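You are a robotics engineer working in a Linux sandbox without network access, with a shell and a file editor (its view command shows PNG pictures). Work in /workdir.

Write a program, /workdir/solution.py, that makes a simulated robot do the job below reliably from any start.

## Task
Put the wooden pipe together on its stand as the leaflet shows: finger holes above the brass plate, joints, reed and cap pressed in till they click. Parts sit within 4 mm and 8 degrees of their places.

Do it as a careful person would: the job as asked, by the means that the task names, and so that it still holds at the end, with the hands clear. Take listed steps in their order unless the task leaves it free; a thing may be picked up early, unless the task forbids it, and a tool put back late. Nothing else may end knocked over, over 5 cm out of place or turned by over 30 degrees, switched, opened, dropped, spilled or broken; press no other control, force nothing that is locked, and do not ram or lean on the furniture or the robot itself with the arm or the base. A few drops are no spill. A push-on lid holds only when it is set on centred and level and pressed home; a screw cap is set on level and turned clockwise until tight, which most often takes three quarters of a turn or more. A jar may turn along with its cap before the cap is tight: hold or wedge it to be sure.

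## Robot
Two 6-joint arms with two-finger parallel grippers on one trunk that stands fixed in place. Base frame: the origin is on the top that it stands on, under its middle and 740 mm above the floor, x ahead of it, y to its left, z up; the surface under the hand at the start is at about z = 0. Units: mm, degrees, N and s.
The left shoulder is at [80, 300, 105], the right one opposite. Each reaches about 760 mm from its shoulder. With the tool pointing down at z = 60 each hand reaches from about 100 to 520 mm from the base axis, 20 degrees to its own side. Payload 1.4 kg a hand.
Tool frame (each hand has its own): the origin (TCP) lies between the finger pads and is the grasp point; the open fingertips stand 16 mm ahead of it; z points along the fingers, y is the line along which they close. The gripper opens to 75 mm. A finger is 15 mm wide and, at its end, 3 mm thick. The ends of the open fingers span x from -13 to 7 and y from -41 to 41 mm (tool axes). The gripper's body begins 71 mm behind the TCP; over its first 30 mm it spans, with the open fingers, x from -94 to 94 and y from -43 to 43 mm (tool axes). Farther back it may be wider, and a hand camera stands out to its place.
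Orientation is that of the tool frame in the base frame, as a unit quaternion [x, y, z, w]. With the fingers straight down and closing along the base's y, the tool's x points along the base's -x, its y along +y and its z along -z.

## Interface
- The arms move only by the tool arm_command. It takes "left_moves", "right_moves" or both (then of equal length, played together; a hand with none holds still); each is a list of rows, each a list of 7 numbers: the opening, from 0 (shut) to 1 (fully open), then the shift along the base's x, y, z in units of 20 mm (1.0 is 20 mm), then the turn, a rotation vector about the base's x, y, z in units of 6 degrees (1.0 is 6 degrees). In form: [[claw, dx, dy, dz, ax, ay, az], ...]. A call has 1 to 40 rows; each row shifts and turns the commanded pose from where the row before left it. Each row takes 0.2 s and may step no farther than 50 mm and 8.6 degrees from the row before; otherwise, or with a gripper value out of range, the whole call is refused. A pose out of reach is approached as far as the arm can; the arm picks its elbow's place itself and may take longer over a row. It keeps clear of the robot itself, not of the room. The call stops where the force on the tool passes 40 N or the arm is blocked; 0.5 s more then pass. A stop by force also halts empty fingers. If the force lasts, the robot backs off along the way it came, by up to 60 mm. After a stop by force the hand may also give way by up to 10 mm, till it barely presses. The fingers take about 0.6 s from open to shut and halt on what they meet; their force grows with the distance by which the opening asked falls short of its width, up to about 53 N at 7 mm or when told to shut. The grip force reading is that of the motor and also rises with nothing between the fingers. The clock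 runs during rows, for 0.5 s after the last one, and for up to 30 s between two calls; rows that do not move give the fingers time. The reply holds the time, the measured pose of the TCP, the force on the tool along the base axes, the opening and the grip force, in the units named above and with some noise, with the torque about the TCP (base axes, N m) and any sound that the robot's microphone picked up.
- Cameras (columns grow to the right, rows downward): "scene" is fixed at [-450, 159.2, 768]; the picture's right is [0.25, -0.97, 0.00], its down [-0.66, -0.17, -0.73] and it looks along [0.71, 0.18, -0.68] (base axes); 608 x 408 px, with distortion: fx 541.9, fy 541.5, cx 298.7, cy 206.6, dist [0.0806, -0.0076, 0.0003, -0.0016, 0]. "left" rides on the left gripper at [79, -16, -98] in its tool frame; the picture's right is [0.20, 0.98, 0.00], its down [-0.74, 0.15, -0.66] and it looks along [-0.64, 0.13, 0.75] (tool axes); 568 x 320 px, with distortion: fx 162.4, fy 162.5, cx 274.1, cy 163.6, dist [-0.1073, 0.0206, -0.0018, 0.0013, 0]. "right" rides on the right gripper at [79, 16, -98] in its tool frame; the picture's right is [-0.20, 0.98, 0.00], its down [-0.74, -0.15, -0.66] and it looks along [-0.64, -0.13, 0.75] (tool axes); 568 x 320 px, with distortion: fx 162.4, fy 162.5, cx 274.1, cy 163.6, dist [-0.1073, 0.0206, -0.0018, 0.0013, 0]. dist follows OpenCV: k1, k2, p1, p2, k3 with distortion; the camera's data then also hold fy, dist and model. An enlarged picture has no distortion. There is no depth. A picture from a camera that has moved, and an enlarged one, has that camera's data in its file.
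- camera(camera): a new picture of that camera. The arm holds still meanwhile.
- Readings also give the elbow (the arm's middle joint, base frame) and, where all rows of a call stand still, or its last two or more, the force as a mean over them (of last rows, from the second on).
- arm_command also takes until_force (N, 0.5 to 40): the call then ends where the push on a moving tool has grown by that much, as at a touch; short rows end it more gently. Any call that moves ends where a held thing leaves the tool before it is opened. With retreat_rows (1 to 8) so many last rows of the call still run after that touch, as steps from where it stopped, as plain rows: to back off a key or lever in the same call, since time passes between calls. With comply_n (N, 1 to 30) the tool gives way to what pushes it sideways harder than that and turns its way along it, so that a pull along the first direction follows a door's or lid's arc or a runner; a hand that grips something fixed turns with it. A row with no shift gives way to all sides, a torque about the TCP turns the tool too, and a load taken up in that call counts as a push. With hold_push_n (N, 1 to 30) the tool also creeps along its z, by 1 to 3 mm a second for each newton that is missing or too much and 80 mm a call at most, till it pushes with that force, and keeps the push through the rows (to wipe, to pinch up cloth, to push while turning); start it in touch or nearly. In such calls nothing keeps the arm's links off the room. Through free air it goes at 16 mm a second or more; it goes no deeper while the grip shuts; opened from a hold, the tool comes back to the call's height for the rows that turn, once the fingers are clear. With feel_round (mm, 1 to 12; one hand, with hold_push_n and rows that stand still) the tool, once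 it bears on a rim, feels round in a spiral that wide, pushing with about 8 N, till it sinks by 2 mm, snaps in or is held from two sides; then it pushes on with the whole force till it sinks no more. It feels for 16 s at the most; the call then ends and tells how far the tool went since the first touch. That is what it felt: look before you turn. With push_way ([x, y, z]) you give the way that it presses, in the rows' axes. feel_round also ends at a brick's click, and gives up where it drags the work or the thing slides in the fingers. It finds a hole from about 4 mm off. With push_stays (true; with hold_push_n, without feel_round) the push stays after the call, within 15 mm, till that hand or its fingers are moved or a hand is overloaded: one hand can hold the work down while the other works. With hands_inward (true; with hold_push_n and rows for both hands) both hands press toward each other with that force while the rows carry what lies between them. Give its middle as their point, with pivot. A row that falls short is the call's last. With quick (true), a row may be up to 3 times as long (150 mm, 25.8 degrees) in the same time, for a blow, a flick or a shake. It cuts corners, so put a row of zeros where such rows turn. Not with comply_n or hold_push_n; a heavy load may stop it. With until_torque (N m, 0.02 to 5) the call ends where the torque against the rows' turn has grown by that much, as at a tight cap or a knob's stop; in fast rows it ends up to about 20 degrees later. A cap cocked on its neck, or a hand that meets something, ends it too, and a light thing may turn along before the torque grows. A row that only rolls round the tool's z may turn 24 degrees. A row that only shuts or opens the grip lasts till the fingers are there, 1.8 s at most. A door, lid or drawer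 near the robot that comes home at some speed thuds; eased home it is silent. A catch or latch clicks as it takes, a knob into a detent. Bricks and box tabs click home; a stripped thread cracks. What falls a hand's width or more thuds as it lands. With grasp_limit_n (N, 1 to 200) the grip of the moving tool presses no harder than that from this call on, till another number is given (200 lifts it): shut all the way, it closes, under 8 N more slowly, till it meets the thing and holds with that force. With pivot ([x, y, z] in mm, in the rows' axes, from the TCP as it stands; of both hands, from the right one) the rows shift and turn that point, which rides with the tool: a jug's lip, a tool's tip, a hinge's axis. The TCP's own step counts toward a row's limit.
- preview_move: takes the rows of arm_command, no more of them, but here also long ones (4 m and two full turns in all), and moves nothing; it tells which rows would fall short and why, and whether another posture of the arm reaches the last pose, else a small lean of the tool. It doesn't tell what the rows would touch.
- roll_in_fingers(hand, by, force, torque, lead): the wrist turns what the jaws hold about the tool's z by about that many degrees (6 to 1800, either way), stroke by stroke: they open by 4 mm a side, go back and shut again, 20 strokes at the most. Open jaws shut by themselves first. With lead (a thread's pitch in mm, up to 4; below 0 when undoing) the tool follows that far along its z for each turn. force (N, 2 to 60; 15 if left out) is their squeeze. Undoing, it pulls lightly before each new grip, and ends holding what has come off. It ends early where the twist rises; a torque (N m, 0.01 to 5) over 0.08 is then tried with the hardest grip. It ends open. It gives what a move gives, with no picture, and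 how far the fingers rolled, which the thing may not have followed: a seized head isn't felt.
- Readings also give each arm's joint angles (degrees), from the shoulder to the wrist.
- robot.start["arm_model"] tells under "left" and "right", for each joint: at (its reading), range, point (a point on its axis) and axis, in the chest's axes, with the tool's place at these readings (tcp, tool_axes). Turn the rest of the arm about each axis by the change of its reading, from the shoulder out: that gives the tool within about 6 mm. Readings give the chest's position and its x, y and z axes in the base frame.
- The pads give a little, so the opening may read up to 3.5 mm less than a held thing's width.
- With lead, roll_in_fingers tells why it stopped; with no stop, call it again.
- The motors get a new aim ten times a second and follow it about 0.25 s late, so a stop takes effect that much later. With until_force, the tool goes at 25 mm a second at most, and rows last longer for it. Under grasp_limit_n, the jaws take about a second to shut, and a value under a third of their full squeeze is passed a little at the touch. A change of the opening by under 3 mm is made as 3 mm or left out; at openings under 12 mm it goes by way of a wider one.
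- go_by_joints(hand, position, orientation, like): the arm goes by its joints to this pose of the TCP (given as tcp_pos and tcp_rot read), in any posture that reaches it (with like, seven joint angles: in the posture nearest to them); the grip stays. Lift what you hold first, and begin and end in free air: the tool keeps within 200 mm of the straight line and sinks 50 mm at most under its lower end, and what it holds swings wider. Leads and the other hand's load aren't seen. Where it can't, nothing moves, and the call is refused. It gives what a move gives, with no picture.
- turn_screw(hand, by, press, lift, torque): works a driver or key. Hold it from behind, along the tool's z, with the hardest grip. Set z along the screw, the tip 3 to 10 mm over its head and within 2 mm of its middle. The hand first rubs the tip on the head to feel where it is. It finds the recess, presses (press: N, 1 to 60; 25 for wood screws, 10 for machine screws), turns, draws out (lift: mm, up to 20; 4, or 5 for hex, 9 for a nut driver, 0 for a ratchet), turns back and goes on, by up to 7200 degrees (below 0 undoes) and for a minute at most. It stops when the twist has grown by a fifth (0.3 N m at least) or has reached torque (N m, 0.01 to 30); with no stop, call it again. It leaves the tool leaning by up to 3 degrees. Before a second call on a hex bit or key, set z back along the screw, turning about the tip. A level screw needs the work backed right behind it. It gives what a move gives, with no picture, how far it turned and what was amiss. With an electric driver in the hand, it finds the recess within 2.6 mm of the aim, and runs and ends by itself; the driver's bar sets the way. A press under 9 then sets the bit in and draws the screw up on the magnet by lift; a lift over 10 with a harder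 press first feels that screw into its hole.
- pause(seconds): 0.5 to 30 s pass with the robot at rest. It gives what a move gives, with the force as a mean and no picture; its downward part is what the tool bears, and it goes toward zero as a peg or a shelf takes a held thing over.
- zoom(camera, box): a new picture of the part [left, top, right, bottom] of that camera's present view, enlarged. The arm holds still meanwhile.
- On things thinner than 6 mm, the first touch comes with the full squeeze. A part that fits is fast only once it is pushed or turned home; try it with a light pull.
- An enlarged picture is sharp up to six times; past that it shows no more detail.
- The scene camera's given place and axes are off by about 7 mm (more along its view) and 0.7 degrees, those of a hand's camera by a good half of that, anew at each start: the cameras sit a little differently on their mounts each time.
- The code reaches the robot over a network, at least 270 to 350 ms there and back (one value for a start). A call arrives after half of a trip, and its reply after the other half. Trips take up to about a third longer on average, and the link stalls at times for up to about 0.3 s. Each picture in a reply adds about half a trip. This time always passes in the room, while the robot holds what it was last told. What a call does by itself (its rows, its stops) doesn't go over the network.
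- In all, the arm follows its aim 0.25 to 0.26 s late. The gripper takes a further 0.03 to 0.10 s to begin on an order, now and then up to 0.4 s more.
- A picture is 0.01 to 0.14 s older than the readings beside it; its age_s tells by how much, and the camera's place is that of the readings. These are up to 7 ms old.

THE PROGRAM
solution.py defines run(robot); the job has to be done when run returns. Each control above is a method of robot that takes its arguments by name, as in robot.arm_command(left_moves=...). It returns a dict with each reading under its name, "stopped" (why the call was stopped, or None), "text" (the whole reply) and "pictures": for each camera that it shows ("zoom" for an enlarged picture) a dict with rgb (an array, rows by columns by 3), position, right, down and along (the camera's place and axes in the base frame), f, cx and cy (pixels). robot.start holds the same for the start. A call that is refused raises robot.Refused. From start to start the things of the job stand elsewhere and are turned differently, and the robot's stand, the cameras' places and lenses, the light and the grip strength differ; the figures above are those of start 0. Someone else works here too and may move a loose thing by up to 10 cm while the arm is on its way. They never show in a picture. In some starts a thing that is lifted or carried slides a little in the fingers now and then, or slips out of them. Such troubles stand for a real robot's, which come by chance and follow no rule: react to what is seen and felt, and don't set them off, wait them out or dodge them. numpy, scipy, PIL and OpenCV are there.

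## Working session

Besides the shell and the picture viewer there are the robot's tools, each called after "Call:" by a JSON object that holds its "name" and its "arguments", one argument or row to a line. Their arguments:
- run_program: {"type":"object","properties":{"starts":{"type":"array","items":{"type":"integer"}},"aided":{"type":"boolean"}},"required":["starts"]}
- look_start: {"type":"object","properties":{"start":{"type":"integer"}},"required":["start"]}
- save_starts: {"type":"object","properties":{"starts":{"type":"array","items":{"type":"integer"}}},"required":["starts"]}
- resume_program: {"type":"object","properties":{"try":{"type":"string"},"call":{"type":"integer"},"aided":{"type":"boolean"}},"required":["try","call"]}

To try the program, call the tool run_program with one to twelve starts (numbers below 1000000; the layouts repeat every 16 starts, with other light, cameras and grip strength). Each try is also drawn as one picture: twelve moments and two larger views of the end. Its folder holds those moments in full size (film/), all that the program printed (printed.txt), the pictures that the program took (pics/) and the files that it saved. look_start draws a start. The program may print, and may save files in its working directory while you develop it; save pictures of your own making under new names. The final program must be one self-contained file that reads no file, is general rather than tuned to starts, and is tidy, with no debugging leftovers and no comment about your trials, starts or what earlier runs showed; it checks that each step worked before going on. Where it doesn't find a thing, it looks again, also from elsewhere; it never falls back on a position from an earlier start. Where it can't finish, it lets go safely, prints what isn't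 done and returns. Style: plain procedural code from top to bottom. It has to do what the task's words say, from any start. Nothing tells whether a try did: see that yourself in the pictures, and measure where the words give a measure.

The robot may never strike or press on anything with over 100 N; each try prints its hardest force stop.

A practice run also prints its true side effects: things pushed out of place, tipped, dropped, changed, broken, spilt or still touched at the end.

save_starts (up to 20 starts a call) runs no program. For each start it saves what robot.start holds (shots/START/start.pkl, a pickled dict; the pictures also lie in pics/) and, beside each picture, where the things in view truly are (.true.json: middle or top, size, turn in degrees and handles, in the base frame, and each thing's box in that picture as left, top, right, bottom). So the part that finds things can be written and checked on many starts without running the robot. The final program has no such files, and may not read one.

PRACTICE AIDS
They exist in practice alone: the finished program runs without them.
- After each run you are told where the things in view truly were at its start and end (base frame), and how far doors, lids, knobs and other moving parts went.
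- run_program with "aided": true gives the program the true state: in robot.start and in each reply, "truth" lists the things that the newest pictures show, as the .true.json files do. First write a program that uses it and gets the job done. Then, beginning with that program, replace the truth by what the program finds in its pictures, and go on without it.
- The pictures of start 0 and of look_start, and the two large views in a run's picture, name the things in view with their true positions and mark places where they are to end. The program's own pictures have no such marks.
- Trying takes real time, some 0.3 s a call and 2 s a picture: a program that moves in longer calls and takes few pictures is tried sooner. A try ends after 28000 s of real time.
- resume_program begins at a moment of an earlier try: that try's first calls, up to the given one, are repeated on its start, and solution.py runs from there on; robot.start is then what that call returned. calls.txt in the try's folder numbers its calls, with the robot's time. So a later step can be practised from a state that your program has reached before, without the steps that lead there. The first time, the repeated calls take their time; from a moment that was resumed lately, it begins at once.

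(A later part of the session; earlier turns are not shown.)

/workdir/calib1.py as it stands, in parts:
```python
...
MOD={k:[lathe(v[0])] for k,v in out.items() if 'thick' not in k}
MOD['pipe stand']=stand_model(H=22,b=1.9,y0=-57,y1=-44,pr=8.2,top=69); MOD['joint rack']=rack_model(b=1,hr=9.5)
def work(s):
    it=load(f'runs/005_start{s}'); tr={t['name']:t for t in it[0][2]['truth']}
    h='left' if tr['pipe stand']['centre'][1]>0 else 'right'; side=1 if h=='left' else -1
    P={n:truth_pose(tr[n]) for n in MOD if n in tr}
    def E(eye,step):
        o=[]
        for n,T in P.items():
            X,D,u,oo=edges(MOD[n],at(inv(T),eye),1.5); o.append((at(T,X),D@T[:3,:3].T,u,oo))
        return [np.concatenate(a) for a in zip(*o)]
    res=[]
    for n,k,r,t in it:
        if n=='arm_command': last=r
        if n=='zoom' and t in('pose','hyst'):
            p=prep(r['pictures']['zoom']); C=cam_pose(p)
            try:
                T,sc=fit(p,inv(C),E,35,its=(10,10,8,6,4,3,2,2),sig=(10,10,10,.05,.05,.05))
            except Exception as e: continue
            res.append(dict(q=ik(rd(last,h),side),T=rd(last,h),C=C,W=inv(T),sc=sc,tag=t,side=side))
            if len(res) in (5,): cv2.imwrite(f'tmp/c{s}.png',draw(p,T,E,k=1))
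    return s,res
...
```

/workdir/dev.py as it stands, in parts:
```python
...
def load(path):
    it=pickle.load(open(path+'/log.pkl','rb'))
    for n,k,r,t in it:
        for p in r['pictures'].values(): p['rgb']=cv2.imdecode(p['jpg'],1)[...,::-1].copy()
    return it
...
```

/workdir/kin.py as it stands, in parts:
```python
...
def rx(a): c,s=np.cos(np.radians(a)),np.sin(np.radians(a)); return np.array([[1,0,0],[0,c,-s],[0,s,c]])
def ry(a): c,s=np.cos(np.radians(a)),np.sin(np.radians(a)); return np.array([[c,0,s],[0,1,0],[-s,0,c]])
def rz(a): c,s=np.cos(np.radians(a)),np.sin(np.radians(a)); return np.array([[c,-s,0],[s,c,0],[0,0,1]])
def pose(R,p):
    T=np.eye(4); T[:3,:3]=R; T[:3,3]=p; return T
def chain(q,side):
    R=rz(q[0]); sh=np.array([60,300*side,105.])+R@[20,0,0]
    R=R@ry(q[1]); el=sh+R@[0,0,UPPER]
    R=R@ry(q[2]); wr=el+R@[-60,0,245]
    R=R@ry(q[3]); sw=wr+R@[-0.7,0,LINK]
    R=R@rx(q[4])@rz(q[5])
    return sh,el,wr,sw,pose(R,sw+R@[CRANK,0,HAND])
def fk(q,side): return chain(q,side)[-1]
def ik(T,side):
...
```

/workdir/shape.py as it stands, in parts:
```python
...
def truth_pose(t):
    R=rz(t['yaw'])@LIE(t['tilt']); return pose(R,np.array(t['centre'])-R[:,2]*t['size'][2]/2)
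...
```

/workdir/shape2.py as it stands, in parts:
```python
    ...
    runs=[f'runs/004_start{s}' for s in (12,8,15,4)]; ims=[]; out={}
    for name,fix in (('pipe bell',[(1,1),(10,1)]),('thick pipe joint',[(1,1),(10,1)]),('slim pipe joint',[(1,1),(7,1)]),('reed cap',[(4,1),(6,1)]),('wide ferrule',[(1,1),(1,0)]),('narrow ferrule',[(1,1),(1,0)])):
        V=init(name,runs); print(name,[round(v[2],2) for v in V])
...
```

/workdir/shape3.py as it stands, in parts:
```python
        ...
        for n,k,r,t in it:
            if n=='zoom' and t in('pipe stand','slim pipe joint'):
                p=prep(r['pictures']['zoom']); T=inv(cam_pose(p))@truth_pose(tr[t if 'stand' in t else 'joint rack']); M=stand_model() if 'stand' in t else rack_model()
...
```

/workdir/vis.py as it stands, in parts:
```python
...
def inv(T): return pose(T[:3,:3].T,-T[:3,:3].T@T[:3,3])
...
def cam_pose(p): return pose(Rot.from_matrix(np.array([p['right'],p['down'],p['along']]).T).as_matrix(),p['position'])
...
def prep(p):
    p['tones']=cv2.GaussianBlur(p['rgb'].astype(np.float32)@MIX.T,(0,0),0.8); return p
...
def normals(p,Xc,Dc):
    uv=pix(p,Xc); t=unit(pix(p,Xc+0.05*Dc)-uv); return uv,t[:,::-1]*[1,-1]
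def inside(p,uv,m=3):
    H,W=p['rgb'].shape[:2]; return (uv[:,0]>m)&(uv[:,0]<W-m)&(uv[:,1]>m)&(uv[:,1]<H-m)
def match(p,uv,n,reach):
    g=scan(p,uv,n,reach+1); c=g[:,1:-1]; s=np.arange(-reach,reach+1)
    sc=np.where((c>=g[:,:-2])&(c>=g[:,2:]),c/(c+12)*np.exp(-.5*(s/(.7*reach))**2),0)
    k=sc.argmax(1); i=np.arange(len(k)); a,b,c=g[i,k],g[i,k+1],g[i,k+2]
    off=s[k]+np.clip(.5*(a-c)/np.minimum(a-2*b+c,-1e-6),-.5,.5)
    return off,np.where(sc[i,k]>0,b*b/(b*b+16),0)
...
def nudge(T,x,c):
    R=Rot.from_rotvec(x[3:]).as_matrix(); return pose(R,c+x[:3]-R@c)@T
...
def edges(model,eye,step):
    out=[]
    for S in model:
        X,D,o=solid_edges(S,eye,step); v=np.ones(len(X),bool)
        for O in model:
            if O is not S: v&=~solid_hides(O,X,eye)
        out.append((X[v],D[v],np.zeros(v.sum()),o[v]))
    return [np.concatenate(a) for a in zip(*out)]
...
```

View /workdir/tmp/a.png

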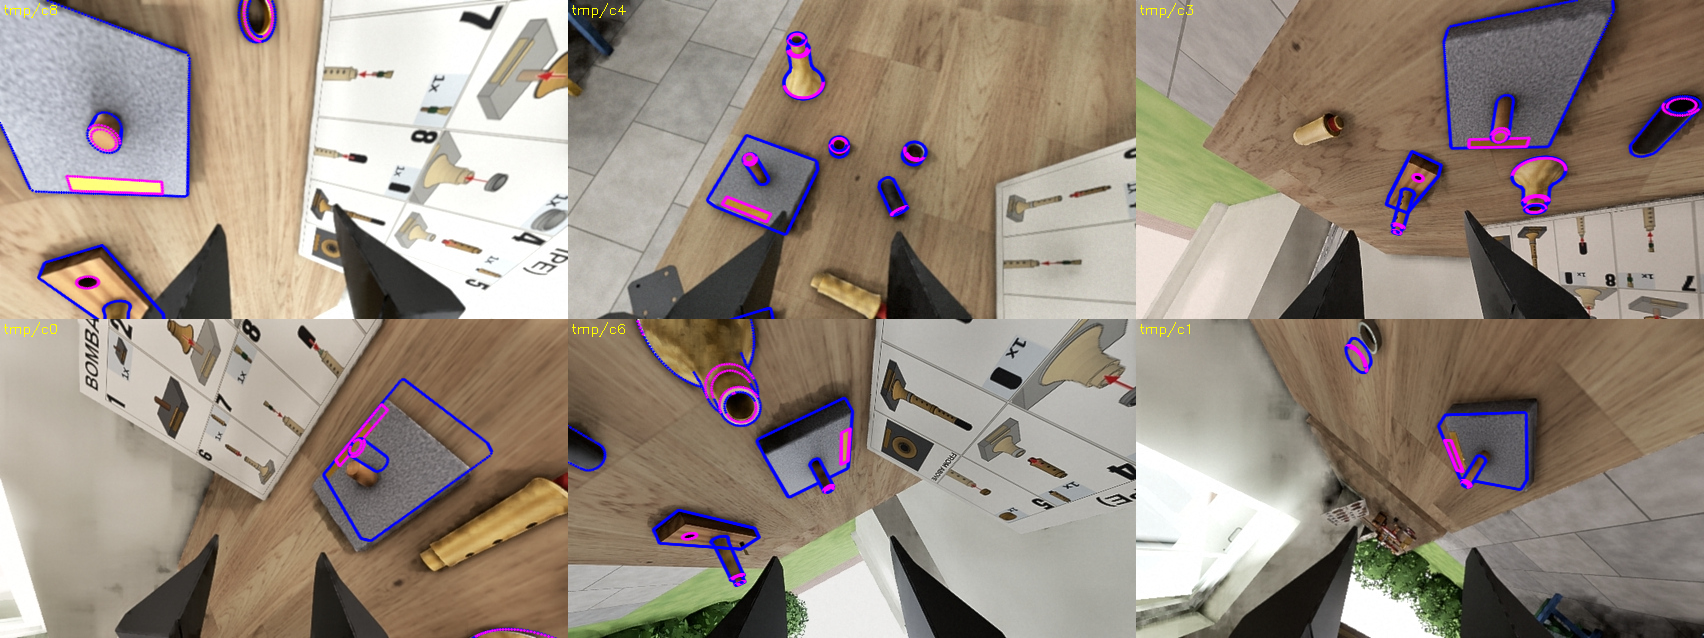

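```bash
cd /workdir; cat > calib2.py <<'EOF'
import pickle,sys
from vis import *
from scipy.optimize import least_squares
np.set_printoptions(suppress=True,linewidth=220,precision=1)
Q0=np.array([0,0,100,50,0,0.])
def torques(q,side):
    "gravity moment arms (rough) about each joint"
    sh,el,wr,sw,T=chain(q,side); g=np.array([0,0,-1.]); R1=rz(q[0]); y=R1[:,1]; R4=R1@ry(q[1]+q[2]+q[3])
    pts=[((sh+el)/2,1.4),((el+wr)/2,1.0),((wr+sw)/2,.45),(sw+T[:3,2]*50,.9)]
    t=lambda o,a,i: sum(np.cross(p-o,g*m)@a for p,m in pts[i:])/100
    return np.array([0,t(sh,y,0),t(el,y,1),t(wr,y,2),t(sw,R4[:,0],3),0])
def model(x,r,kind):
    q=r['q']; M=inv(r['T'])@r['C']; dq=x[6:12].copy()
    if 'g' in kind: dq+=x[12:18]*(q-Q0)/57.3
    if 's' in kind: dq+=x[12:18]*np.sin(np.radians(q-Q0))+x[24:30]*(np.cos(np.radians(q-Q0))-1)
    if 't' in kind: dq+=x[18:24]*r['tq']
    if 'b' in kind: dq+=x[30:36]*r['dir']
    B=pose(Rot.from_rotvec(np.r_[x[36:38],0],degrees=True).as_matrix(),x[38:41]) if 'B' in kind else np.eye(4)
    return B@fk(q+dq,r['side'])@M@pose(Rot.from_rotvec(x[3:6],degrees=True).as_matrix(),x[:3])
SIG=np.r_[[4]*3,[.5]*3,[3]*6,[4]*6,[2]*6,[4]*6,[1]*6,.5,.5,3,3,3]
def res(x,G,kind):
    o=[]
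    for r in G:
        W=model(x,r,kind); o+=[*(W[:3,3]-r['W'][:3,3]),*(4*Rot.from_matrix(W[:3,:3]@r['W'][:3,:3].T).as_rotvec(degrees=True))]
    return np.r_[o,x/SIG]
def solve(G,kind):
    x=least_squares(res,np.zeros(41),args=(G,kind),loss='soft_l1',max_nfev=15).x; e=res(x,G,kind)[:-41].reshape(-1,6)
    return x,e
def prepare(L):
    prev=None
    for r in L:
        r['tq']=torques(r['q'],r['side']); r['dir']=np.zeros(6) if prev is None else np.sign(r['q']-prev['q']); prev=r
if __name__=='__main__':
    R=pickle.load(open('tmp/poses.pkl','rb')); X={}
    for s in R:
        prepare(R[s]); G=[r for r in R[s] if r['sc']>.55 and r['tag']=='pose']
        print(s,len(G),end=' ')
        for kind in sys.argv[1:]:
            x,e=solve(G,kind); print(kind,'%.1f mm %.2f deg'%(np.median(np.linalg.norm(e[:,:3],axis=1)),np.median(np.linalg.norm(e[:,3:],axis=1))/4),end=' | ')
        print('\n    cam',x[:6],'off',x[6:12],'gain',x[12:18],'tq',x[18:24],'cos',x[24:30],'B',x[36:]); X[s]=(x,kind)
    pickle.dump(X,open('tmp/X.pkl','wb'))
EOF
time OMP_NUM_THREADS=1 python3 calib2.py o g s gt
```

```text
8 16 o 8.3 mm 0.57 deg | g 6.7 mm 0.81 deg | s 7.0 mm 0.74 deg | gt 7.2 mm 1.35 deg | 
    cam [ 1.1  9.4 -4.6 -0.3 -0.2 -1. ] off [-0.1 -3.1  2.4 -5.3  0.3 -0.3] gain [ 2.8  4.  -0.7 -0.2  0.8 -0.5] tq [ 0.  -0.3  0.5 -0.3  0.2  0. ] cos [0. 0. 0. 0. 0. 0.] B [0. 0. 0. 0. 0.]
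4 25 o 3.0 mm 0.44 deg | g 2.9 mm 0.37 deg | s 2.6 mm 0.40 deg | gt 2.8 mm 0.39 deg | 
    cam [-1.8 -2.1  5.2  0.   0.1  0. ] off [-1.  -1.8  0.7 -0.2 -1.5 -5.5] gain [-0.  -2.1  0.5  1.1  0.2 -0. ] tq [-0.   0.4 -0.   1.4 -0.1  0. ] cos [0. 0. 0. 0. 0. 0.] B [0. 0. 0. 0. 0.]
3 43 o 3.2 mm 0.64 deg | g 2.7 mm 0.50 deg | s 2.5 mm 0.54 deg | gt 2.6 mm 0.50 deg | 
    cam [-0.9  4.8 -4.5 -0.3  0.  -0. ] off [ 0.2 -1.4  2.  -2.8  0.2 -1.6] gain [ 0.2  0.1  0.1  1.2  0.9 -0.1] tq [-0.   0.1  0.1  0.9 -0.7  0. ] cos [0. 0. 0. 0. 0. 0.] B [0. 0. 0. 0. 0.]
0 11 o 3.8 mm 0.69 deg | g 3.6 mm 0.64 deg | s 3.5 mm 0.56 deg | gt 3.6 mm 0.55 deg | 
    cam [-0.9 -7.7  0.4 -0.2  0.3  0.3] off [ 0.  -1.   0.2  3.3 -0.6 -1.2] gain [-0.1 -3.5  0.1 -1.  -0.2  0.1] tq [ 0.   0.4 -0.5  1.2  0.2  0. ] cos [0. 0. 0. 0. 0. 0.] B [0. 0. 0. 0. 0.]
6 34 o 4.9 mm 0.50 deg | g 3.8 mm 0.48 deg | s 3.5 mm 0.42 deg | gt 3.8 mm 0.42 deg | 
    cam [ 4.9  2.7 -2.8  0.1 -0.3 -0.4] off [ 0.2 -3.   0.6 -3.   0.7 -0.4] gain [ 0.4 -2.3 -0.6 -0.1  0.2 -0.1] tq [ 0.   0.3  0.4 -0.3 -0.   0. ] cos [0. 0. 0. 0. 0. 0.] B [0. 0. 0. 0. 0.]
1 13 o 10.5 mm 0.84 deg | g 10.8 mm 0.79 deg | s 10.5 mm 0.98 deg | gt 9.4 mm 0.78 deg | 
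    cam [ 0.1  8.4 -3.1  0.  -0.1 -0.1] off [ 0.7  3.  -2.2 -3.6  1.4 -2.7] gain [ 0.2  3.5 -2.4 -2.5  0.5  0.1] tq [-0.  -0.9  1.2 -2.2  0.3  0. ] cos [0. 0. 0. 0. 0. 0.] B [0. 0. 0. 0. 0.]
7 31 o 5.6 mm 0.86 deg | g 5.2 mm 0.81 deg | s 4.4 mm 0.62 deg | gt 5.0 mm 0.78 deg | 
    cam [  1.    1.3 -12.5  -0.2   0.1   0. ] off [ 2.  -3.5  1.8 -3.3  4.1  1.5] gain [ 0.7 -4.  -0.2  0.8  1.  -0.1] tq [-0.   0.6 -0.   0.4 -0.1  0. ] cos [0. 0. 0. 0. 0. 0.] B [0. 0. 0. 0. 0.]
10 26 o 6.6 mm 0.52 deg | g 5.4 mm 0.45 deg | s 5.5 mm 0.40 deg | gt 4.9 mm 0.48 deg | 
    cam [  0.    7.8 -14.3  -0.2  -0.   -0. ] off [-0.3 -2.2  2.3 -5.1 -0.7  2.8] gain [ 0.6  1.3  0.2  0.5  0.8 -0.1] tq [ 0.   0.   0.2 -0.4  1.6  0. ] cos [0. 0. 0. 0. 0. 0.] B [0. 0. 0. 0. 0.]
14 23 o 4.7 mm 0.64 deg | g 3.9 mm 0.66 deg | s 2.9 mm 0.63 deg | gt 3.8 mm 0.63 deg | 
    cam [-4.7 -1.3  1.6 -0.5  0.1  0.1] off [ 0.1 -4.3  2.3  1.3 -1.2 -3.3] gain [-0.9 -7.4  1.5  1.4  0.   0.2] tq [-0.   1.1 -0.7  1.1  2.1  0. ] cos [0. 0. 0. 0. 0. 0.] B [0. 0. 0. 0. 0.]
2 25 o 11.1 mm 1.19 deg | g 11.2 mm 1.06 deg | s 10.6 mm 1.09 deg | gt 9.8 mm 1.04 deg | 
    cam [ 7.6 -0.8 -9.6 -0.8 -0.4 -0.4] off [-0.9  3.3 -8.5 -2.1 -1.   1.9] gain [ 0.6  6.4 -0.5  1.3  0.7 -0. ] tq [ 0.  -0.8  1.9 -0.3  1.5  0. ] cos [0. 0. 0. 0. 0. 0.] B [0. 0. 0. 0. 0.]
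9 26 o 5.3 mm 0.62 deg | g 5.5 mm 0.67 deg | s 4.8 mm 0.61 deg | gt 4.9 mm 0.67 deg | 
    cam [-0.2 -0.1 -2.3  0.6  0.4  0.1] off [ 1.6 -4.8  0.5 -3.4  3.1 -1.7] gain [ 0.3 -5.3 -0.   1.2  0.2  0.1] tq [ 0.   0.7  0.3  0.8 -0.2  0. ] cos [0. 0. 0. 0. 0. 0.] B [0. 0. 0. 0. 0.]
13 36 o 1.9 mm 0.43 deg | g 1.7 mm 0.44 deg | s 1.7 mm 0.45 deg | gt 1.7 mm 0.42 deg | 
    cam [-0.1  5.1 -2.5 -0.1  0.3  0.1] off [-0.2 -0.4  1.6 -1.6 -1.7 -1.6] gain [ 0.2  0.7  0.9  1.   0.3 -0. ] tq [-0.   0.  -0.2  0.6 -0.6  0. ] cos [0. 0. 0. 0. 0. 0.] B [0. 0. 0. 0. 0.]
real	1m13.720s
user	1m13.599s
sys	0m0.068s
```

```bash
cd /workdir; cat > calib3.py <<'EOF'
import pickle,sys
from vis import *
np.set_printoptions(suppress=True,linewidth=220,precision=1,sign=' ',floatmode='fixed')
R=pickle.load(open('tmp/poses.pkl','rb'))
for s in map(int,sys.argv[1:]):
    G=[r for r in R[s] if r['sc']>.6]
    G.sort(key=lambda r:r['q'][0])
    for r in G:
        M=inv(r['T'])@r['C']; Tt=r['W']@inv(M); q=r['q']; Z=rz(-q[0])
        print(s,r['tag'][0],' '.join('%5.0f'%v for v in q),'| p',' '.join('%5.0f'%v for v in r['T'][:3,3]),'| dp',' '.join('%5.1f'%v for v in Tt[:3,3]-r['T'][:3,3]),'| dr',' '.join('%5.1f'%v for v in Z@Rot.from_matrix(Tt[:3,:3]@r['T'][:3,:3].T).as_rotvec(degrees=True)),'| dq',' '.join('%5.1f'%v for v in ik(Tt,r['side'])-q))
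EOF
python3 calib3.py 2 10
```

```text
2 p   -38   -39    87    81   -47   104 | p   252   341   430 | dp  -4.1   8.7  26.9 | dr   0.5  -1.7  -1.5 | dq   7.9   0.8  -6.6  -1.5   7.4   8.1
2 p   -17   -19   106    50   -47    94 | p   374   362   318 | dp  -8.8  -9.9  10.0 | dr   2.4  -0.9  -1.4 | dq  -3.4  -2.1   0.9   0.1  -3.1   0.4
2 h   -14    -8   113    78   -37    16 | p   266   364   166 | dp  -0.4  -0.2   7.1 | dr   0.6  -1.4  -3.0 | dq  -1.0  -2.9   0.8  -0.9  -0.6   2.5
2 h   -13    -8   113    78   -37    16 | p   266   364   165 | dp  -0.5   0.6   6.9 | dr   0.6  -1.3  -2.7 | dq  -0.8  -2.7   0.7  -0.8  -0.7   2.5
2 p   -13    -8   112    78   -37    16 | p   266   364   166 | dp  -0.4   0.8   7.1 | dr   0.6  -1.5  -2.7 | dq  -0.7  -2.8   0.7  -0.9  -0.6   2.5
2 p   -11   -39   113    61   -43   -68 | p   291   340   264 | dp -15.1  -9.4  -2.4 | dr   3.5  -1.6  -0.5 | dq  -9.5  -3.3   2.7   3.6  -8.7  -5.9
2 p    -3     1    76    73   -43   -69 | p   411   367   284 | dp -13.3 -10.9  -0.6 | dr   3.2  -1.9  -0.9 | dq  -3.9  -4.9   6.9  -2.9  -4.3  -1.2
2 p    -2   -18   104    69   -32   -95 | p   345   342   219 | dp  -6.1  -2.8   7.4 | dr   1.2  -0.6  -1.6 | dq  -1.1  -1.8  -0.0   0.6  -0.9   1.2
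2 p     2   -20   119    51   -42   -33 | p   312   403   167 | dp -18.1  -0.8   1.3 | dr   2.0  -2.7  -2.8 | dq  -0.9  -8.1   6.4  -3.4  -0.7   3.6
2 p     5    15    78    79   -38    80 | p   400   466   231 | dp   1.5  -0.1   9.0 | dr   0.4  -0.8  -2.6 | dq  -0.1  -1.9   0.7  -1.6   0.0   3.2
2 p     7   -39   109    60   -29   -95 | p   306   371   295 | dp -14.5 -14.1  -3.2 | dr   3.6  -2.4  -0.3 | dq  -9.9  -4.8   3.9   1.1  -9.8  -4.0
2 p    14   -43   128    48   -27    83 | p   250   464   235 | dp  -5.1   3.1  15.3 | dr   1.2  -0.8  -2.0 | dq   2.5  -1.9  -1.7   0.8   2.5   4.4
2 h    16   -11    74    80   -12   -34 | p   322   387   312 | dp -18.3  -6.1  -0.2 | dr   3.0  -3.5  -1.5 | dq  -2.2  -7.4   7.4  -3.8  -2.9   1.4
2 p    16   -11    74    80   -12   -34 | p   323   388   311 | dp -17.8  -5.5  -1.7 | dr   3.1  -3.6  -1.9 | dq  -2.0  -7.6   8.0  -4.4  -2.6   2.0
2 h    17   -11    75    80   -12   -34 | p   322   388   312 | dp -17.8  -7.9  -2.7 | dr   3.5  -3.7  -1.8 | dq  -3.1  -7.9   8.5  -4.5  -3.6   1.3
2 p    21   -20   125    26   -26    91 | p   335   525   215 | dp  -5.6   1.2  12.9 | dr   1.3  -1.0  -1.8 | dq   1.1  -2.7   0.2   0.2   1.5   3.2
2 p    24   -24   109    60   -21   -97 | p   326   436   230 | dp  -7.5  -7.6   2.3 | dr   2.5  -1.9  -0.9 | dq  -2.5  -3.7   2.7  -1.0  -3.0   0.2
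2 h    36    -8    94    71   -32   -19 | p   235   522   223 | dp  -6.4   2.0   3.4 | dr   1.3  -1.1  -2.0 | dq   0.6  -2.7   2.3  -2.5  -0.1   3.4
2 p    36    -8    93    72   -32   -19 | p   235   522   223 | dp  -6.6   2.5   3.7 | dr   1.3  -1.1  -1.8 | dq   0.7  -2.6   2.1  -2.4  -0.2   3.3
2 h    36    -8    94    71   -31   -18 | p   235   521   222 | dp  -7.4   3.2   3.5 | dr   1.2  -1.1  -1.7 | dq   1.0  -2.7   2.2  -2.5   0.0   3.5
2 h    43   -11    99    60   -13   -10 | p   259   527   204 | dp  -8.2   4.5   5.3 | dr   1.5  -1.3  -1.8 | dq   1.4  -1.9   1.0  -1.2   0.5   3.7
2 p    44   -11    99    60   -12    -9 | p   258   528   205 | dp  -8.1   4.7   5.6 | dr   1.5  -1.3  -1.9 | dq   1.5  -1.8   0.9  -1.1   0.5   3.7
2 h    44   -10    99    61   -12    -9 | p   258   528   204 | dp  -9.2   5.2   4.6 | dr   1.5  -1.5  -1.7 | dq   1.7  -2.1   1.5  -1.6   0.5   3.8
2 p    46   -12   101    52   -17     9 | p   244   569   219 | dp  -7.6   2.9   5.3 | dr   1.9  -1.5  -1.7 | dq   1.1  -2.4   1.9  -2.1   0.3   3.5
2 p    52   -27   111    62    13    23 | p   223   473   201 | dp -10.1   8.9   6.0 | dr   1.9  -2.5  -1.7 | dq   3.3  -1.1  -0.2   0.1   1.3   5.3
2 p    53   -15   107    72     9   -56 | p   252   452   178 | dp  -9.8   2.4   2.4 | dr   1.5  -2.1  -2.1 | dq   1.5  -1.9   0.7  -0.3  -0.5   3.9
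2 p    57   -34    76    77     5    85 | p   148   488   428 | dp  -5.9   7.8  24.7 | dr   2.8  -1.5  -1.0 | dq   7.5   4.4  -8.5   3.4   6.3   6.5
2 h    78   -35   135    42    41     8 | p   205   485   149 | dp -14.2   6.7  -0.6 | dr   1.3  -3.1  -0.9 | dq   4.5   0.1  -0.1   1.5   2.3   6.8
2 p    82   -40   122    63    44   100 | p   176   505   221 | dp  -8.8  13.3  15.3 | dr   2.4  -1.7  -1.3 | dq   3.2   4.4  -5.8   4.6   0.5   7.0
2 p    98   -36   118    81    59   -93 | p   205   459   297 | dp  -9.6   2.5   6.9 | dr   2.0  -2.5  -1.6 | dq   3.5   4.1  -5.0   7.2  -0.7  10.5
10 p   -73   -24   102    79   -43   -91 | p   206  -498   247 | dp -16.3 -15.2   8.9 | dr   2.5  -2.2  -2.1 | dq  -7.8   1.5  -1.8   2.7  -4.6  -6.2
10 p   -48    -5   101    55   -45  -100 | p   368  -511   210 | dp -11.3 -12.1  12.1 | dr   1.7  -1.8  -1.9 | dq  -3.6  -1.2  -0.3   0.3  -2.4  -0.8
10 p   -47   -37   130    65   -54   -80 | p   263  -360   169 | dp -11.2 -10.6   9.2 | dr   2.0  -2.1  -2.2 | dq  -7.9  -0.1  -1.3   6.2  -4.0  -8.2
10 p   -38     3    86    66   -49    51 | p   405  -381   274 | dp -11.6  -9.1  13.2 | dr   1.7  -1.8  -2.0 | dq  -3.1  -2.3   0.6   0.3  -2.0  -0.5
10 p   -34    26    84    69   -45    64 | p   449  -390   152 | dp  -5.8  -9.6   8.6 | dr   0.7  -2.1  -2.3 | dq  -1.9  -2.8   2.4  -2.1  -0.7   0.6
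10 p   -29   -43   102    70   -22    82 | p   267  -296   342 | dp -12.5   1.6  20.7 | dr   2.3  -4.2  -1.3 | dq  -5.8  -2.6  -1.8   0.6  -5.1  -0.7
10 p   -24   -23    94    62    -8    93 | p   362  -362   326 | dp -10.1  -2.2  21.4 | dr   2.7  -4.1  -1.9 | dq  -2.4  -3.2   0.1  -1.2  -2.2   1.8
10 p   -23    -4    85    68   -21  -108 | p   411  -427   267 | dp  -8.3  -9.9  12.3 | dr   2.7  -3.1  -2.1 | dq  -3.3  -2.8   1.7  -2.2  -3.0   0.6
10 h   -20   -26   108    74   -41   -15 | p   267  -270   230 | dp  -6.8  -2.3   8.4 | dr   0.9  -2.4  -2.2 | dq  -2.2  -3.3   0.4   0.1  -0.8   0.6
10 h   -20   -26   108    74   -40   -14 | p   267  -269   229 | dp  -7.2   1.0   8.8 | dr   0.6  -2.5  -2.7 | dq  -0.7  -4.2   0.8  -0.9   0.4   2.6
10 p   -20   -26   108    73   -40   -14 | p   268  -270   229 | dp  -7.0  -2.1   8.1 | dr   0.9  -2.5  -2.2 | dq  -2.1  -3.5   0.7  -0.1  -0.8   0.7
10 p   -17   -17   109    74   -46   -70 | p   305  -281   191 | dp  -7.8  -9.1   5.4 | dr   1.7  -1.8  -2.4 | dq  -4.2  -2.7   1.4   1.0  -2.2  -2.0
10 p   -10   -19    97    73   -21    66 | p   323  -248   266 | dp  -7.5  -0.8  11.7 | dr   1.7  -3.7  -2.3 | dq  -1.1  -4.6   2.1  -2.0  -0.8   2.0
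10 p    -5   -30    91    79     1   -67 | p   269  -361   307 | dp  -8.0  -0.7  12.4 | dr   2.3  -4.5  -2.1 | dq  -1.8  -3.0  -0.1  -1.4  -1.5   1.8
10 p    -2   -23   124    30   -15    31 | p   378  -248   179 | dp -11.1   2.3  12.6 | dr   2.5  -3.9  -1.4 | dq  -0.4  -5.9   3.5  -2.2  -0.8   2.7
10 p    -2   -32   118    43     3    97 | p   373  -275   255 | dp -11.2   0.7  20.9 | dr   3.0  -4.7  -1.3 | dq  -0.6  -4.8   1.0  -0.8  -1.2   2.8
10 p    10     6   102    46    14   -76 | p   456  -313   143 | dp  -7.1  -1.3   6.9 | dr   2.2  -4.5  -2.4 | dq  -0.5  -4.2   3.8  -3.5  -1.1   2.8
10 p    15   -28    94    75   -15     6 | p   252  -200   285 | dp -10.9  10.5   6.9 | dr   1.1  -3.6  -2.5 | dq   6.1  -4.5   2.4  -3.1   5.1   7.2
10 p    18   -13   121    31     7   -99 | p   432  -249   168 | dp -10.5  -2.4  11.3 | dr   2.6  -4.7  -1.9 | dq  -0.1  -5.1   3.4  -2.7  -0.6   3.1
10 p    20    -8    93    66    -6     9 | p   333  -177   218 | dp -15.4   7.0   3.1 | dr   0.8  -5.2  -2.3 | dq   2.9  -7.4   7.0  -5.3   2.2   4.8
10 p    23   -12   104    53     9    26 | p   352  -179   193 | dp  -8.8   8.1   8.5 | dr   1.9  -4.5  -2.2 | dq   2.0  -4.5   3.2  -2.6   1.1   4.6
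10 h    30   -31   131    28    25    56 | p   346  -179   182 | dp  -8.6   7.7  14.3 | dr   2.7  -4.9  -1.5 | dq   2.7  -3.5   0.9  -0.1   1.9   5.1
10 h    30   -16   123    41    15  -108 | p   386  -210   162 | dp  -8.9  -1.2  10.6 | dr   2.6  -5.0  -2.3 | dq   0.4  -4.6   2.3  -1.7  -0.7   3.8
10 h    30   -32   131    28    25    56 | p   346  -180   182 | dp  -8.6   8.8  14.4 | dr   2.7  -4.8  -1.3 | dq   2.9  -3.4   0.7  -0.0   1.8   5.1
10 p    30   -31   131    29    25    56 | p   345  -179   182 | dp  -7.9   7.6  14.4 | dr   2.7  -4.8  -1.6 | dq   2.6  -3.3   0.7  -0.0   1.8   5.1
10 p    30   -16   123    42    15  -107 | p   386  -209   162 | dp  -9.0  -0.7  10.5 | dr   2.6  -5.0  -2.2 | dq   0.6  -4.6   2.3  -1.8  -0.6   3.9
10 h    30   -16   123    41    15  -107 | p   385  -210   162 | dp  -9.1   0.7  10.4 | dr   2.6  -4.9  -2.1 | dq   0.8  -4.4   2.2  -1.7  -0.5   3.9
10 p    36   -27    99    76    28   -81 | p   305  -270   301 | dp  -9.7   2.2   8.4 | dr   2.6  -5.4  -1.9 | dq   1.8  -2.3  -0.5  -0.2  -0.0   5.1
10 p    61    -8   126    46    59   -94 | p   332  -150   189 | dp -16.8  -0.2   3.4 | dr   1.3  -6.3  -0.9 | dq   3.3  -2.4   0.6   2.8   0.0   8.6
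10 p    64   -20   125    71    42  -102 | p   277  -179   181 | dp -13.9   4.1   3.7 | dr   1.0  -5.8  -2.5 | dq   4.2  -1.1  -0.3   1.6  -0.3   9.0
```

```bash
cd /workdir; cat > calib4.py <<'EOF'
import pickle,sys
from vis import *
from calib2 import torques
np.set_printoptions(suppress=True,linewidth=220,precision=1,sign=' ',floatmode='fixed')
Q0=np.array([0,-10,100,60,0,0.])
def frames(q,side):
    sh,el,wr,sw,T=chain(q,side); R1=rz(q[0]); R2=R1@ry(q[1]); R3=R2@ry(q[2]); R4=R3@ry(q[3]); R5=R4@rx(q[4])
    return [(np.array([60,300*side,64.]),np.eye(3),2),(sh,R1,1),(el,R2,1),(wr,R3,1),(sw,R4,0),(sw+T[:3,2]*36,R5,2)],T
def design(r):
    F,T=frames(r['q'],r['side']); c=r['C'][:3,3]; cols={}; tq=torques(r['q'],r['side']); d=np.radians(r['q']-Q0)
    rot=lambda o,a: np.r_[np.cross(a,c-o)/57.3,a]
    for j,(o,R,k) in enumerate(F):
        for i in range(3):
            cols['off' if i==k else 'twist',j,i]=rot(o,R[:,i]); cols['len',j,i]=np.r_[R[:,i],0,0,0]
        a=rot(o,R[:,k]); cols['gain',j,0]=a*d[j]; cols['tq',j,0]=a*tq[j]; cols['dir',j,0]=a*r['dir'][j]
        cols['sin',j,0]=a*np.sin(d[j]); cols['sin',j,1]=a*np.cos(d[j]); cols['sin2',j,0]=a*np.sin(2*d[j]); cols['sin2',j,1]=a*np.cos(2*d[j])
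    for i in range(3):
        cols['cam',0,i]=np.r_[T[:3,i],0,0,0]; cols['camr',0,i]=rot(c,T[:3,i]); cols['tool',0,i]=rot(T[:3,3],T[:3,i]); cols['toolb',0,i]=rot(T[:3,3],np.eye(3)[i])
        for j in range(6):
            cols['fieldr',j,i]=rot(T[:3,3],np.eye(3)[i])*d[j]; cols['fieldp',j,i]=np.r_[np.eye(3)[i],0,0,0]*d[j]
    return cols
def target(r): return np.r_[r['W'][:3,3]-r['C'][:3,3],Rot.from_matrix(r['W'][:3,:3]@r['C'][:3,:3].T).as_rotvec(degrees=True)]
def data(R):
    D={}
    for s in R:
        prev=None
        for r in R[s]:
            r['dir']=np.zeros(6) if prev is None else np.sign(r['q']-prev['q']); prev=r
        G=[r for r in R[s] if r['sc']>.55 and r['tag']=='pose']; cs=[design(r) for r in G]; keys=list(cs[0])
        D[s]=(np.array([[c[k] for k in keys] for c in cs]).transpose(0,2,1),np.array([target(r) for r in G]),G)
    return D,keys
def loo(A,y,sig):
    "leave-one-out errors"
    w=np.array([1,1,1,4,4,4]); B=A*w[:,None]*sig; z=y*w; n=len(A); ww=np.ones(n)
    for _ in range(4):
        H=np.einsum('n,nia,nib->ab',ww,B,B)+np.eye(len(sig)); Hi=np.linalg.inv(H); x=Hi@np.einsum('n,nia,ni->a',ww,B,z); e=z-B@x; ww=1/(1+(e**2).sum(1)/12)
    el=np.array([np.linalg.solve(np.eye(6)-ww[i]*B[i]@Hi@B[i].T,e[i]) for i in range(n)])
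    return x*sig,el/w
if __name__=='__main__':
    D,keys=data(pickle.load(open('tmp/poses.pkl','rb')))
    base=dict(off=3,cam=4,camr=.5)
    for name,ex in dict(off={},twist=dict(twist=2),len=dict(len=3),tl=dict(twist=2,len=3),tlg=dict(twist=2,len=3,gain=2),tltq=dict(twist=2,len=3,tq=1),tlsin=dict(twist=2,len=3,sin=2),tldir=dict(twist=2,len=3,dir=.3),tlgt=dict(twist=2,len=3,gain=2,tq=1),tgt=dict(twist=2,gain=2,tq=1),field=dict(tool=3,toolb=3,fieldr=2,fieldp=5),all=dict(twist=2,len=3,gain=2,tq=1,dir=.3,sin=1,sin2=.5)).items():
        sig=np.array([{**base,**ex}.get(k[0],0) for k in keys]); m=sig>0
        E=[loo(A[:,:,m],y,sig[m])[1] for A,y,G in D.values()]
        print(name.ljust(6),np.array([np.median(np.linalg.norm(e[:,:3],axis=1)) for e in E]),'%.2f mm %.2f deg'%tuple(np.median(np.linalg.norm(np.concatenate(E)[:,a:a+3],axis=1)) for a in (0,3)))
EOF
time OMP_NUM_THREADS=1 python3 calib4.py
```

```text
off    [ 10.9   3.7   3.3   4.4   4.9  12.3   6.4   7.0   4.6  10.7   5.4   2.0] 4.66 mm 0.72 deg
twist  [  6.5   3.5   2.4   5.5   4.3   5.7   3.9   6.2   4.2  10.5   2.9   1.6] 3.56 mm 0.54 deg
len    [ 3.4  2.7  1.9  4.3  2.1  6.1  3.4  3.3  3.6  8.4  2.5  1.8] 2.84 mm 0.61 deg
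tl     [ 3.9  3.2  1.7  5.5  2.0  6.4  2.1  3.3  2.7  8.1  2.4  1.4] 2.49 mm 0.49 deg
tlg    [ 4.4  3.0  1.7  6.0  2.0  5.8  2.2  3.2  2.6  7.7  2.5  1.4] 2.48 mm 0.52 deg
tltq   [ 4.1  2.8  1.7  5.6  1.9  5.7  2.1  3.1  2.6  8.2  2.4  1.5] 2.40 mm 0.49 deg
tlsin  [ 4.2  2.7  1.8  6.1  2.1  6.1  2.0  3.3  2.5  8.1  2.5  1.4] 2.45 mm 0.51 deg
tldir  [ 3.9  3.2  1.5  5.3  2.0  6.5  2.1  3.2  2.7  8.2  2.5  1.5] 2.61 mm 0.51 deg
tlgt   [ 4.4  2.6  1.7  6.1  2.0  6.1  2.2  3.1  2.4  7.6  2.6  1.4] 2.48 mm 0.48 deg
tgt    [  5.8   3.1   1.9   5.8   3.8   6.2   3.2   4.2   3.5  10.2   2.8   1.5] 3.34 mm 0.54 deg
field  [  6.2   3.0   1.8   8.3   2.7  12.3   3.0   4.0   2.8   7.8   3.9   1.8] 3.02 mm 0.52 deg
all    [ 3.6  2.8  1.6  6.3  2.1  8.7  2.2  3.2  2.4  7.7  2.3  1.5] 2.45 mm 0.54 deg
real	0m1.551s
user	0m1.470s
sys	0m0.064s
```

```bash
cd /workdir; cat > calib5.py <<'EOF'
from calib1 import *
import calib4
def info(p,T,E):
    "6x6 information (camera frame, about the origin of T) of an edge fit, and the step still to go"
    X,D,*_=E(inv(T)[:3,3],max(.5,3*T[2,3]/p['f'])); Xc=at(T,X); uv,n=normals(p,Xc,D@T[:3,:3].T); v=inside(p,uv)&(Xc[:,2]>20)
    if v.sum()<15: return None
    Xc,uv,n=Xc[v],uv[v],n[v]; off,w=match(p,uv,n,3); sc=np.mean(w*(np.abs(off)<1.5)); w=w/(1+(off/1.)**2)
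    J=jac(p,Xc,n); J=np.c_[J,np.cross(Xc-T[:3,3],J)/57.3]
    return J.T@(J*w[:,None]),J.T@(w*off),sc,v.mean()
def work(s):
    R=pickle.load(open('tmp/poses.pkl','rb')); D,keys=calib4.data({s:R[s]}); A,y,G=D[s]
    sig=np.array([dict(off=3,cam=4,camr=.5,twist=1.5,len=3,tq=.5).get(k[0],1e-6) for k in keys]); x,_=calib4.loo(A,y,sig)
    it=load(f'runs/005_start{s}'); tr={t['name']:t for t in it[0][2]['truth']}
    P={n:truth_pose(tr[n]) for n in MOD if n in tr}
    def E(eye,step):
        o=[]
        for n,T in P.items():
            X,D,u,oo=edges(MOD[n],at(inv(T),eye),1.5); o.append((at(T,X),D@T[:3,:3].T,u,oo))
        return [np.concatenate(a) for a in zip(*o)]
    pics=[r['pictures']['zoom'] for n,k,r,t in it if n=='zoom' and t in('pose','hyst')]
    for r in R[s]:
        p=prep(min(pics,key=lambda p:np.abs(cam_pose(p)-r['C']).sum()))
        c=calib4.design(r); e=np.array([c[k] for k in keys]).T@x; W=nudge(r['C'],np.r_[e[:3],np.radians(e[3:])],r['C'][:3,3])
        T,sc=fit(p,inv(W),E,12,its=(8,6,4,3,2,2),sig=(10,10,10,.05,.05,.05))
        if sc>r['sc']: r['W'],r['sc']=inv(T),sc
        r['obs']={}
        for n in P:
            o=info(p,inv(r['W'])@P[n],lambda e,st:edges(MOD[n],e,st))
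            if o and o[2]>.6 and o[3]>.5: r['obs'][n]=(o[0],o[1],P[n])
    return s,R[s]
if __name__=='__main__':
    with Pool(2) as pool: R=dict(pool.map(work,[8,4,3,0,6,1,7,10,14,2,9,13]))
    pickle.dump(R,open('tmp/poses2.pkl','wb'))
    for s in R: print(s,np.round(np.percentile([r['sc'] for r in R[s]],[5,25,50,75]),2),np.mean([len(r['obs']) for r in R[s]]))
EOF
export OMP_NUM_THREADS=1 OPENBLAS_NUM_THREADS=1; time python3 calib5.py
cat > calib6.py <<'EOF'
from calib4 import *
R=pickle.load(open('tmp/poses2.pkl','rb')); data(R)
names=['pipe stand','pipe bell','joint rack','slim pipe joint','reed cap','wide ferrule','narrow ferrule']
S=[]
for s in R:
    rows=[]
    G=[r for r in R[s] if r['obs'] and r['sc']>.5]
    for ip,r in enumerate(G):
        c=design(r); keys=list(c); A=np.array([c[k] for k in keys]).T; y=target(r); Rw=r['W'][:3,:3]; blocks=[]
        for n,(H,b,P) in r['obs'].items():
            # object twist in camera frame caused by a camera twist (world axes, about the camera)
            d=P[:3,3]-r['W'][:3,3]; K=np.eye(6); K[:3,3:]=np.cross(np.eye(3),d).T/57.3; B=np.kron(np.eye(2),Rw.T)
            H=H/4; b=b/4; z=np.linalg.solve(H+np.eye(6)*1e-3,b); dist=np.linalg.norm(d); u=Rw.T@d/dist
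            C=np.linalg.inv(H+np.eye(6)*1e-3)+np.diag([.04]*3+[.25]*3); C[:3,:3]+=np.outer(u,u)*(dist*.006)**2
            L=np.linalg.cholesky(np.linalg.inv(C)).T; O=np.zeros((6,6*len(names))); i=names.index(n); O[:,6*i:6*i+6]=B
            blocks.append((L@(-B@K),L@O,L@(z-B@K@y)))
        Bc,Bo,z=[np.concatenate(a) for a in zip(*blocks)]; rows.append((Bc,Bc@A,Bo,z,r))
    S.append(rows)
kk=[(k[0],k[1]) if k[0] in('off','twist','len','gain','tq','dir','sin','sin2') else (k[0],0) for k in keys]
so=np.tile([.35,.35,.35,.1,.1,.35],len(names))
def em(sig,mu,noise,n=25,shared=True):
    groups=sorted(set(kk)); W=[np.ones(len(r)) for r in S]
    for itn in range(n):
        xs,vs,ne,ll=[],[],[],0
        for rows,w in zip(S,W):
            s0=np.r_[sig,so]; m0=np.r_[mu,0*so]; H=np.eye(len(s0)); b=np.zeros(len(s0)); keep=[]
            for (Bc,Ba,Bo,z,r),wi in zip(rows,w):
                Ci=np.linalg.inv(np.eye(len(z))+(Bc*noise**2)@Bc.T)*wi; F=np.c_[Ba,Bo]; zz=z-F@m0; F=F*s0; H+=F.T@Ci@F; b+=F.T@Ci@zz; keep.append((Ci,F,zz,Bc)); ll+=.5*np.linalg.slogdet(Ci)[1]-.5*zz@Ci@zz
            Hi=np.linalg.inv(H); x=Hi@b; ll+=.5*b@x-.5*np.linalg.slogdet(H)[1]; xs.append((x*s0)[:len(sig)]); vs.append(np.diag(Hi)[:len(sig)])
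            for i,(Ci,F,zz,Bc) in enumerate(keep):
                e=zz-F@x; m=e@Ci@e/w[i]; w[i]=min(1,2.*len(e)/m); Gm=(noise**2)[:,None]*(Bc.T@Ci); ne.append(((Gm@e)**2,np.diag(Gm@Bc)-np.diag(Gm@F@Hi@F.T@Gm.T)/noise**2))
        xs,vs=np.array(xs),np.array(vs)
        for g in groups:
            m=np.array([k==g for k in kk])
            if sig[m].max()>1e-5: sig[m]=max(1e-3,np.sqrt((xs[:,m]**2).sum()/max((1-vs[:,m]).sum(),1e-9)))
        a=np.array(ne).sum(0); noise=np.repeat([np.sqrt(a[0,:3].sum()/a[1,:3].sum()),np.sqrt(a[0,3:].sum()/a[1,3:].sum())],3)
    print('loglik %.0f noise %.2f mm %.2f deg'%(ll,noise[0],noise[3]))
    for t in sorted(set(g[0] for g in groups)):
        v=[sig[kk.index(g)] for g in groups if g[0]==t]
        if max(v)>1e-5: print('   ',t,' '.join('%.2f'%a for a in v))
    return xs
for ex in (dict(),dict(twist=1,len=2),dict(twist=1,len=2,gain=1,tq=.5,dir=.2,sin=1,sin2=.5,tool=1,toolb=1,fieldr=.5,fieldp=1)):
    sig=np.array([{**dict(off=2,cam=4,camr=.4),**ex}.get(k[0],1e-6) for k in keys]); xs=em(sig,0*sig,np.array([1,1,1,.3,.3,.3]))
for i,k in enumerate(keys):
    if np.abs(xs[:,i]).max()>.3: print(k,xs[:,i])
EOF
time python3 calib6.py
```

```text
8 [ 0.6  0.7  0.7  0.7] 3.357142857142857
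4 [ 0.6  0.7  0.7  0.7] 4.267857142857143
3 [ 0.6  0.7  0.7  0.8] 3.3392857142857144
0 [ 0.5  0.7  0.7  0.8] 2.482142857142857
6 [ 0.6  0.7  0.7  0.8] 3.25
1 [ 0.7  0.7  0.8  0.8] 2.1785714285714284
7 [ 0.6  0.7  0.7  0.8] 3.392857142857143
10 [ 0.6  0.7  0.7  0.8] 3.517857142857143
14 [ 0.6  0.7  0.8  0.8] 2.4107142857142856
2 [ 0.7  0.7  0.7  0.8] 3.125
9 [ 0.6  0.7  0.8  0.8] 3.232142857142857
13 [ 0.6  0.7  0.8  0.8] 3.8214285714285716
loglik -7051 noise 2.23 mm 0.13 deg
    cam 5.80
    camr 0.30
    off 0.84 1.05 1.72 3.16 1.67 2.41
loglik -4500 noise 0.10 mm 0.11 deg
    cam 3.53
    camr 0.28
    len 6.55 1.81 1.06 1.22 1.07 0.38
    off 0.46 0.50 0.00 2.73 1.67 2.43
    twist 0.49 0.10 0.07 0.00 0.02 0.12
loglik -4214 noise 0.11 mm 0.08 deg
    cam 3.33
    camr 0.19
    dir 0.04 0.00 0.00 0.00 0.01 0.01
    fieldp 0.17
    fieldr 0.03
    gain 0.00 0.54 0.00 0.00 0.00 0.03
    len 6.49 0.01 0.05 0.08 0.07 0.26
    off 0.45 0.45 1.14 2.79 1.68 2.44
    sin 0.00 0.01 0.01 0.01 0.00 0.03
    sin2 0.05 0.28 0.00 0.03 0.19 0.01
    tool 0.19
    toolb 0.11
    tq 0.00 0.03 0.21 0.37 0.49 0.00
    twist 0.64 0.07 0.03 0.00 0.03 0.00
('twist', 0, 0) [-0.7 -0.3  0.3 -0.4 -0.1 -0.0 -0.1 -0.3 -0.6 -0.2  0.2 -0.4]
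('len', 0, 0) [-20.8   6.0  -1.4  12.1  -9.3 -10.1  -7.7 -16.4   7.5  -9.5  -2.7   0.1]
('twist', 0, 1) [-0.8 -0.7 -0.9 -0.6 -1.0 -1.1 -1.3 -0.6 -0.4 -0.7 -0.5 -0.7]
('len', 0, 1) [-0.7  0.7  1.5 -0.5  0.3  2.2  4.2 -4.6 -0.4 -1.4  6.5 -0.1]
('off', 0, 2) [-0.2 -0.3  0.1 -0.0  0.3  0.1  0.9 -0.0 -0.6 -0.5  0.6 -0.5]
('len', 0, 2) [ 2.7 -6.2 -4.5 -4.3  2.4  2.6  1.4  1.6 -2.2  0.7 -2.6 -3.3]
('off', 1, 1) [-0.2 -0.2 -0.1  0.0  0.7  0.0  0.9  0.0 -0.4  0.5 -0.5 -0.0]
('gain', 1, 0) [ 0.4  0.2  0.2  0.4  0.4  0.5  0.2  0.7  0.1  0.2  0.6  0.3]
('sin2', 1, 1) [ 0.7  0.1  0.3  0.2 -0.0  0.4  0.1  0.3  0.3  0.1  0.2  0.2]
('off', 2, 1) [-0.5 -1.3 -1.0 -0.4 -0.7  0.6 -0.8 -1.1 -0.6 -1.5 -1.5 -1.8]
('tq', 2, 0) [ 0.2  0.2  0.2  0.1  0.2  0.1  0.1  0.2  0.1  0.2  0.3  0.3]
('off', 3, 1) [-5.6  1.9  0.3  3.1 -2.5 -3.5 -2.1 -4.2  2.0 -1.7 -0.9  0.1]
('tq', 3, 0) [ 0.3  0.2  0.4  0.3  0.4  0.5  0.5  0.4  0.4  0.4  0.2  0.3]
('off', 4, 0) [-0.2 -1.7  0.4 -0.9  0.8  0.8  3.5 -1.1 -1.9 -1.2  2.5 -1.9]
('tq', 4, 0) [-0.9  0.2 -0.1  0.4  0.3  0.1  0.4  0.2  0.4  0.4  0.3  0.3]
('sin2', 4, 0) [-0.4 -0.2 -0.2 -0.2 -0.2 -0.3 -0.2 -0.2 -0.2 -0.3 -0.3 -0.2]
('off', 5, 2) [-0.3 -4.6 -1.7 -0.9 -0.2 -2.8  0.8  3.5 -2.9  2.3 -2.7 -1.9]
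('cam', 0, 0) [-4.7 -2.4 -1.0  6.7 -1.3 -7.6  5.0  2.7  0.2  1.4 -1.0 -2.6]
('camr', 0, 0) [ 0.3 -0.1  0.0 -0.0  0.2  0.1  0.0  0.1  0.0 -0.2 -0.0 -0.1]
('cam', 0, 1) [-3.6 -1.7 -0.7 -1.1  4.3 -2.7  3.0  1.2 -3.7  1.5  2.1  0.0]
('cam', 0, 2) [-0.8  1.3 -0.2 -6.2  6.7  4.0 -0.9 -2.3 -3.0 -1.5  3.7 -2.5]
real	0m59.384s
user	1m44.402s
sys	0m6.129s

real	0m14.478s
user	0m14.263s
sys	0m0.196s
```

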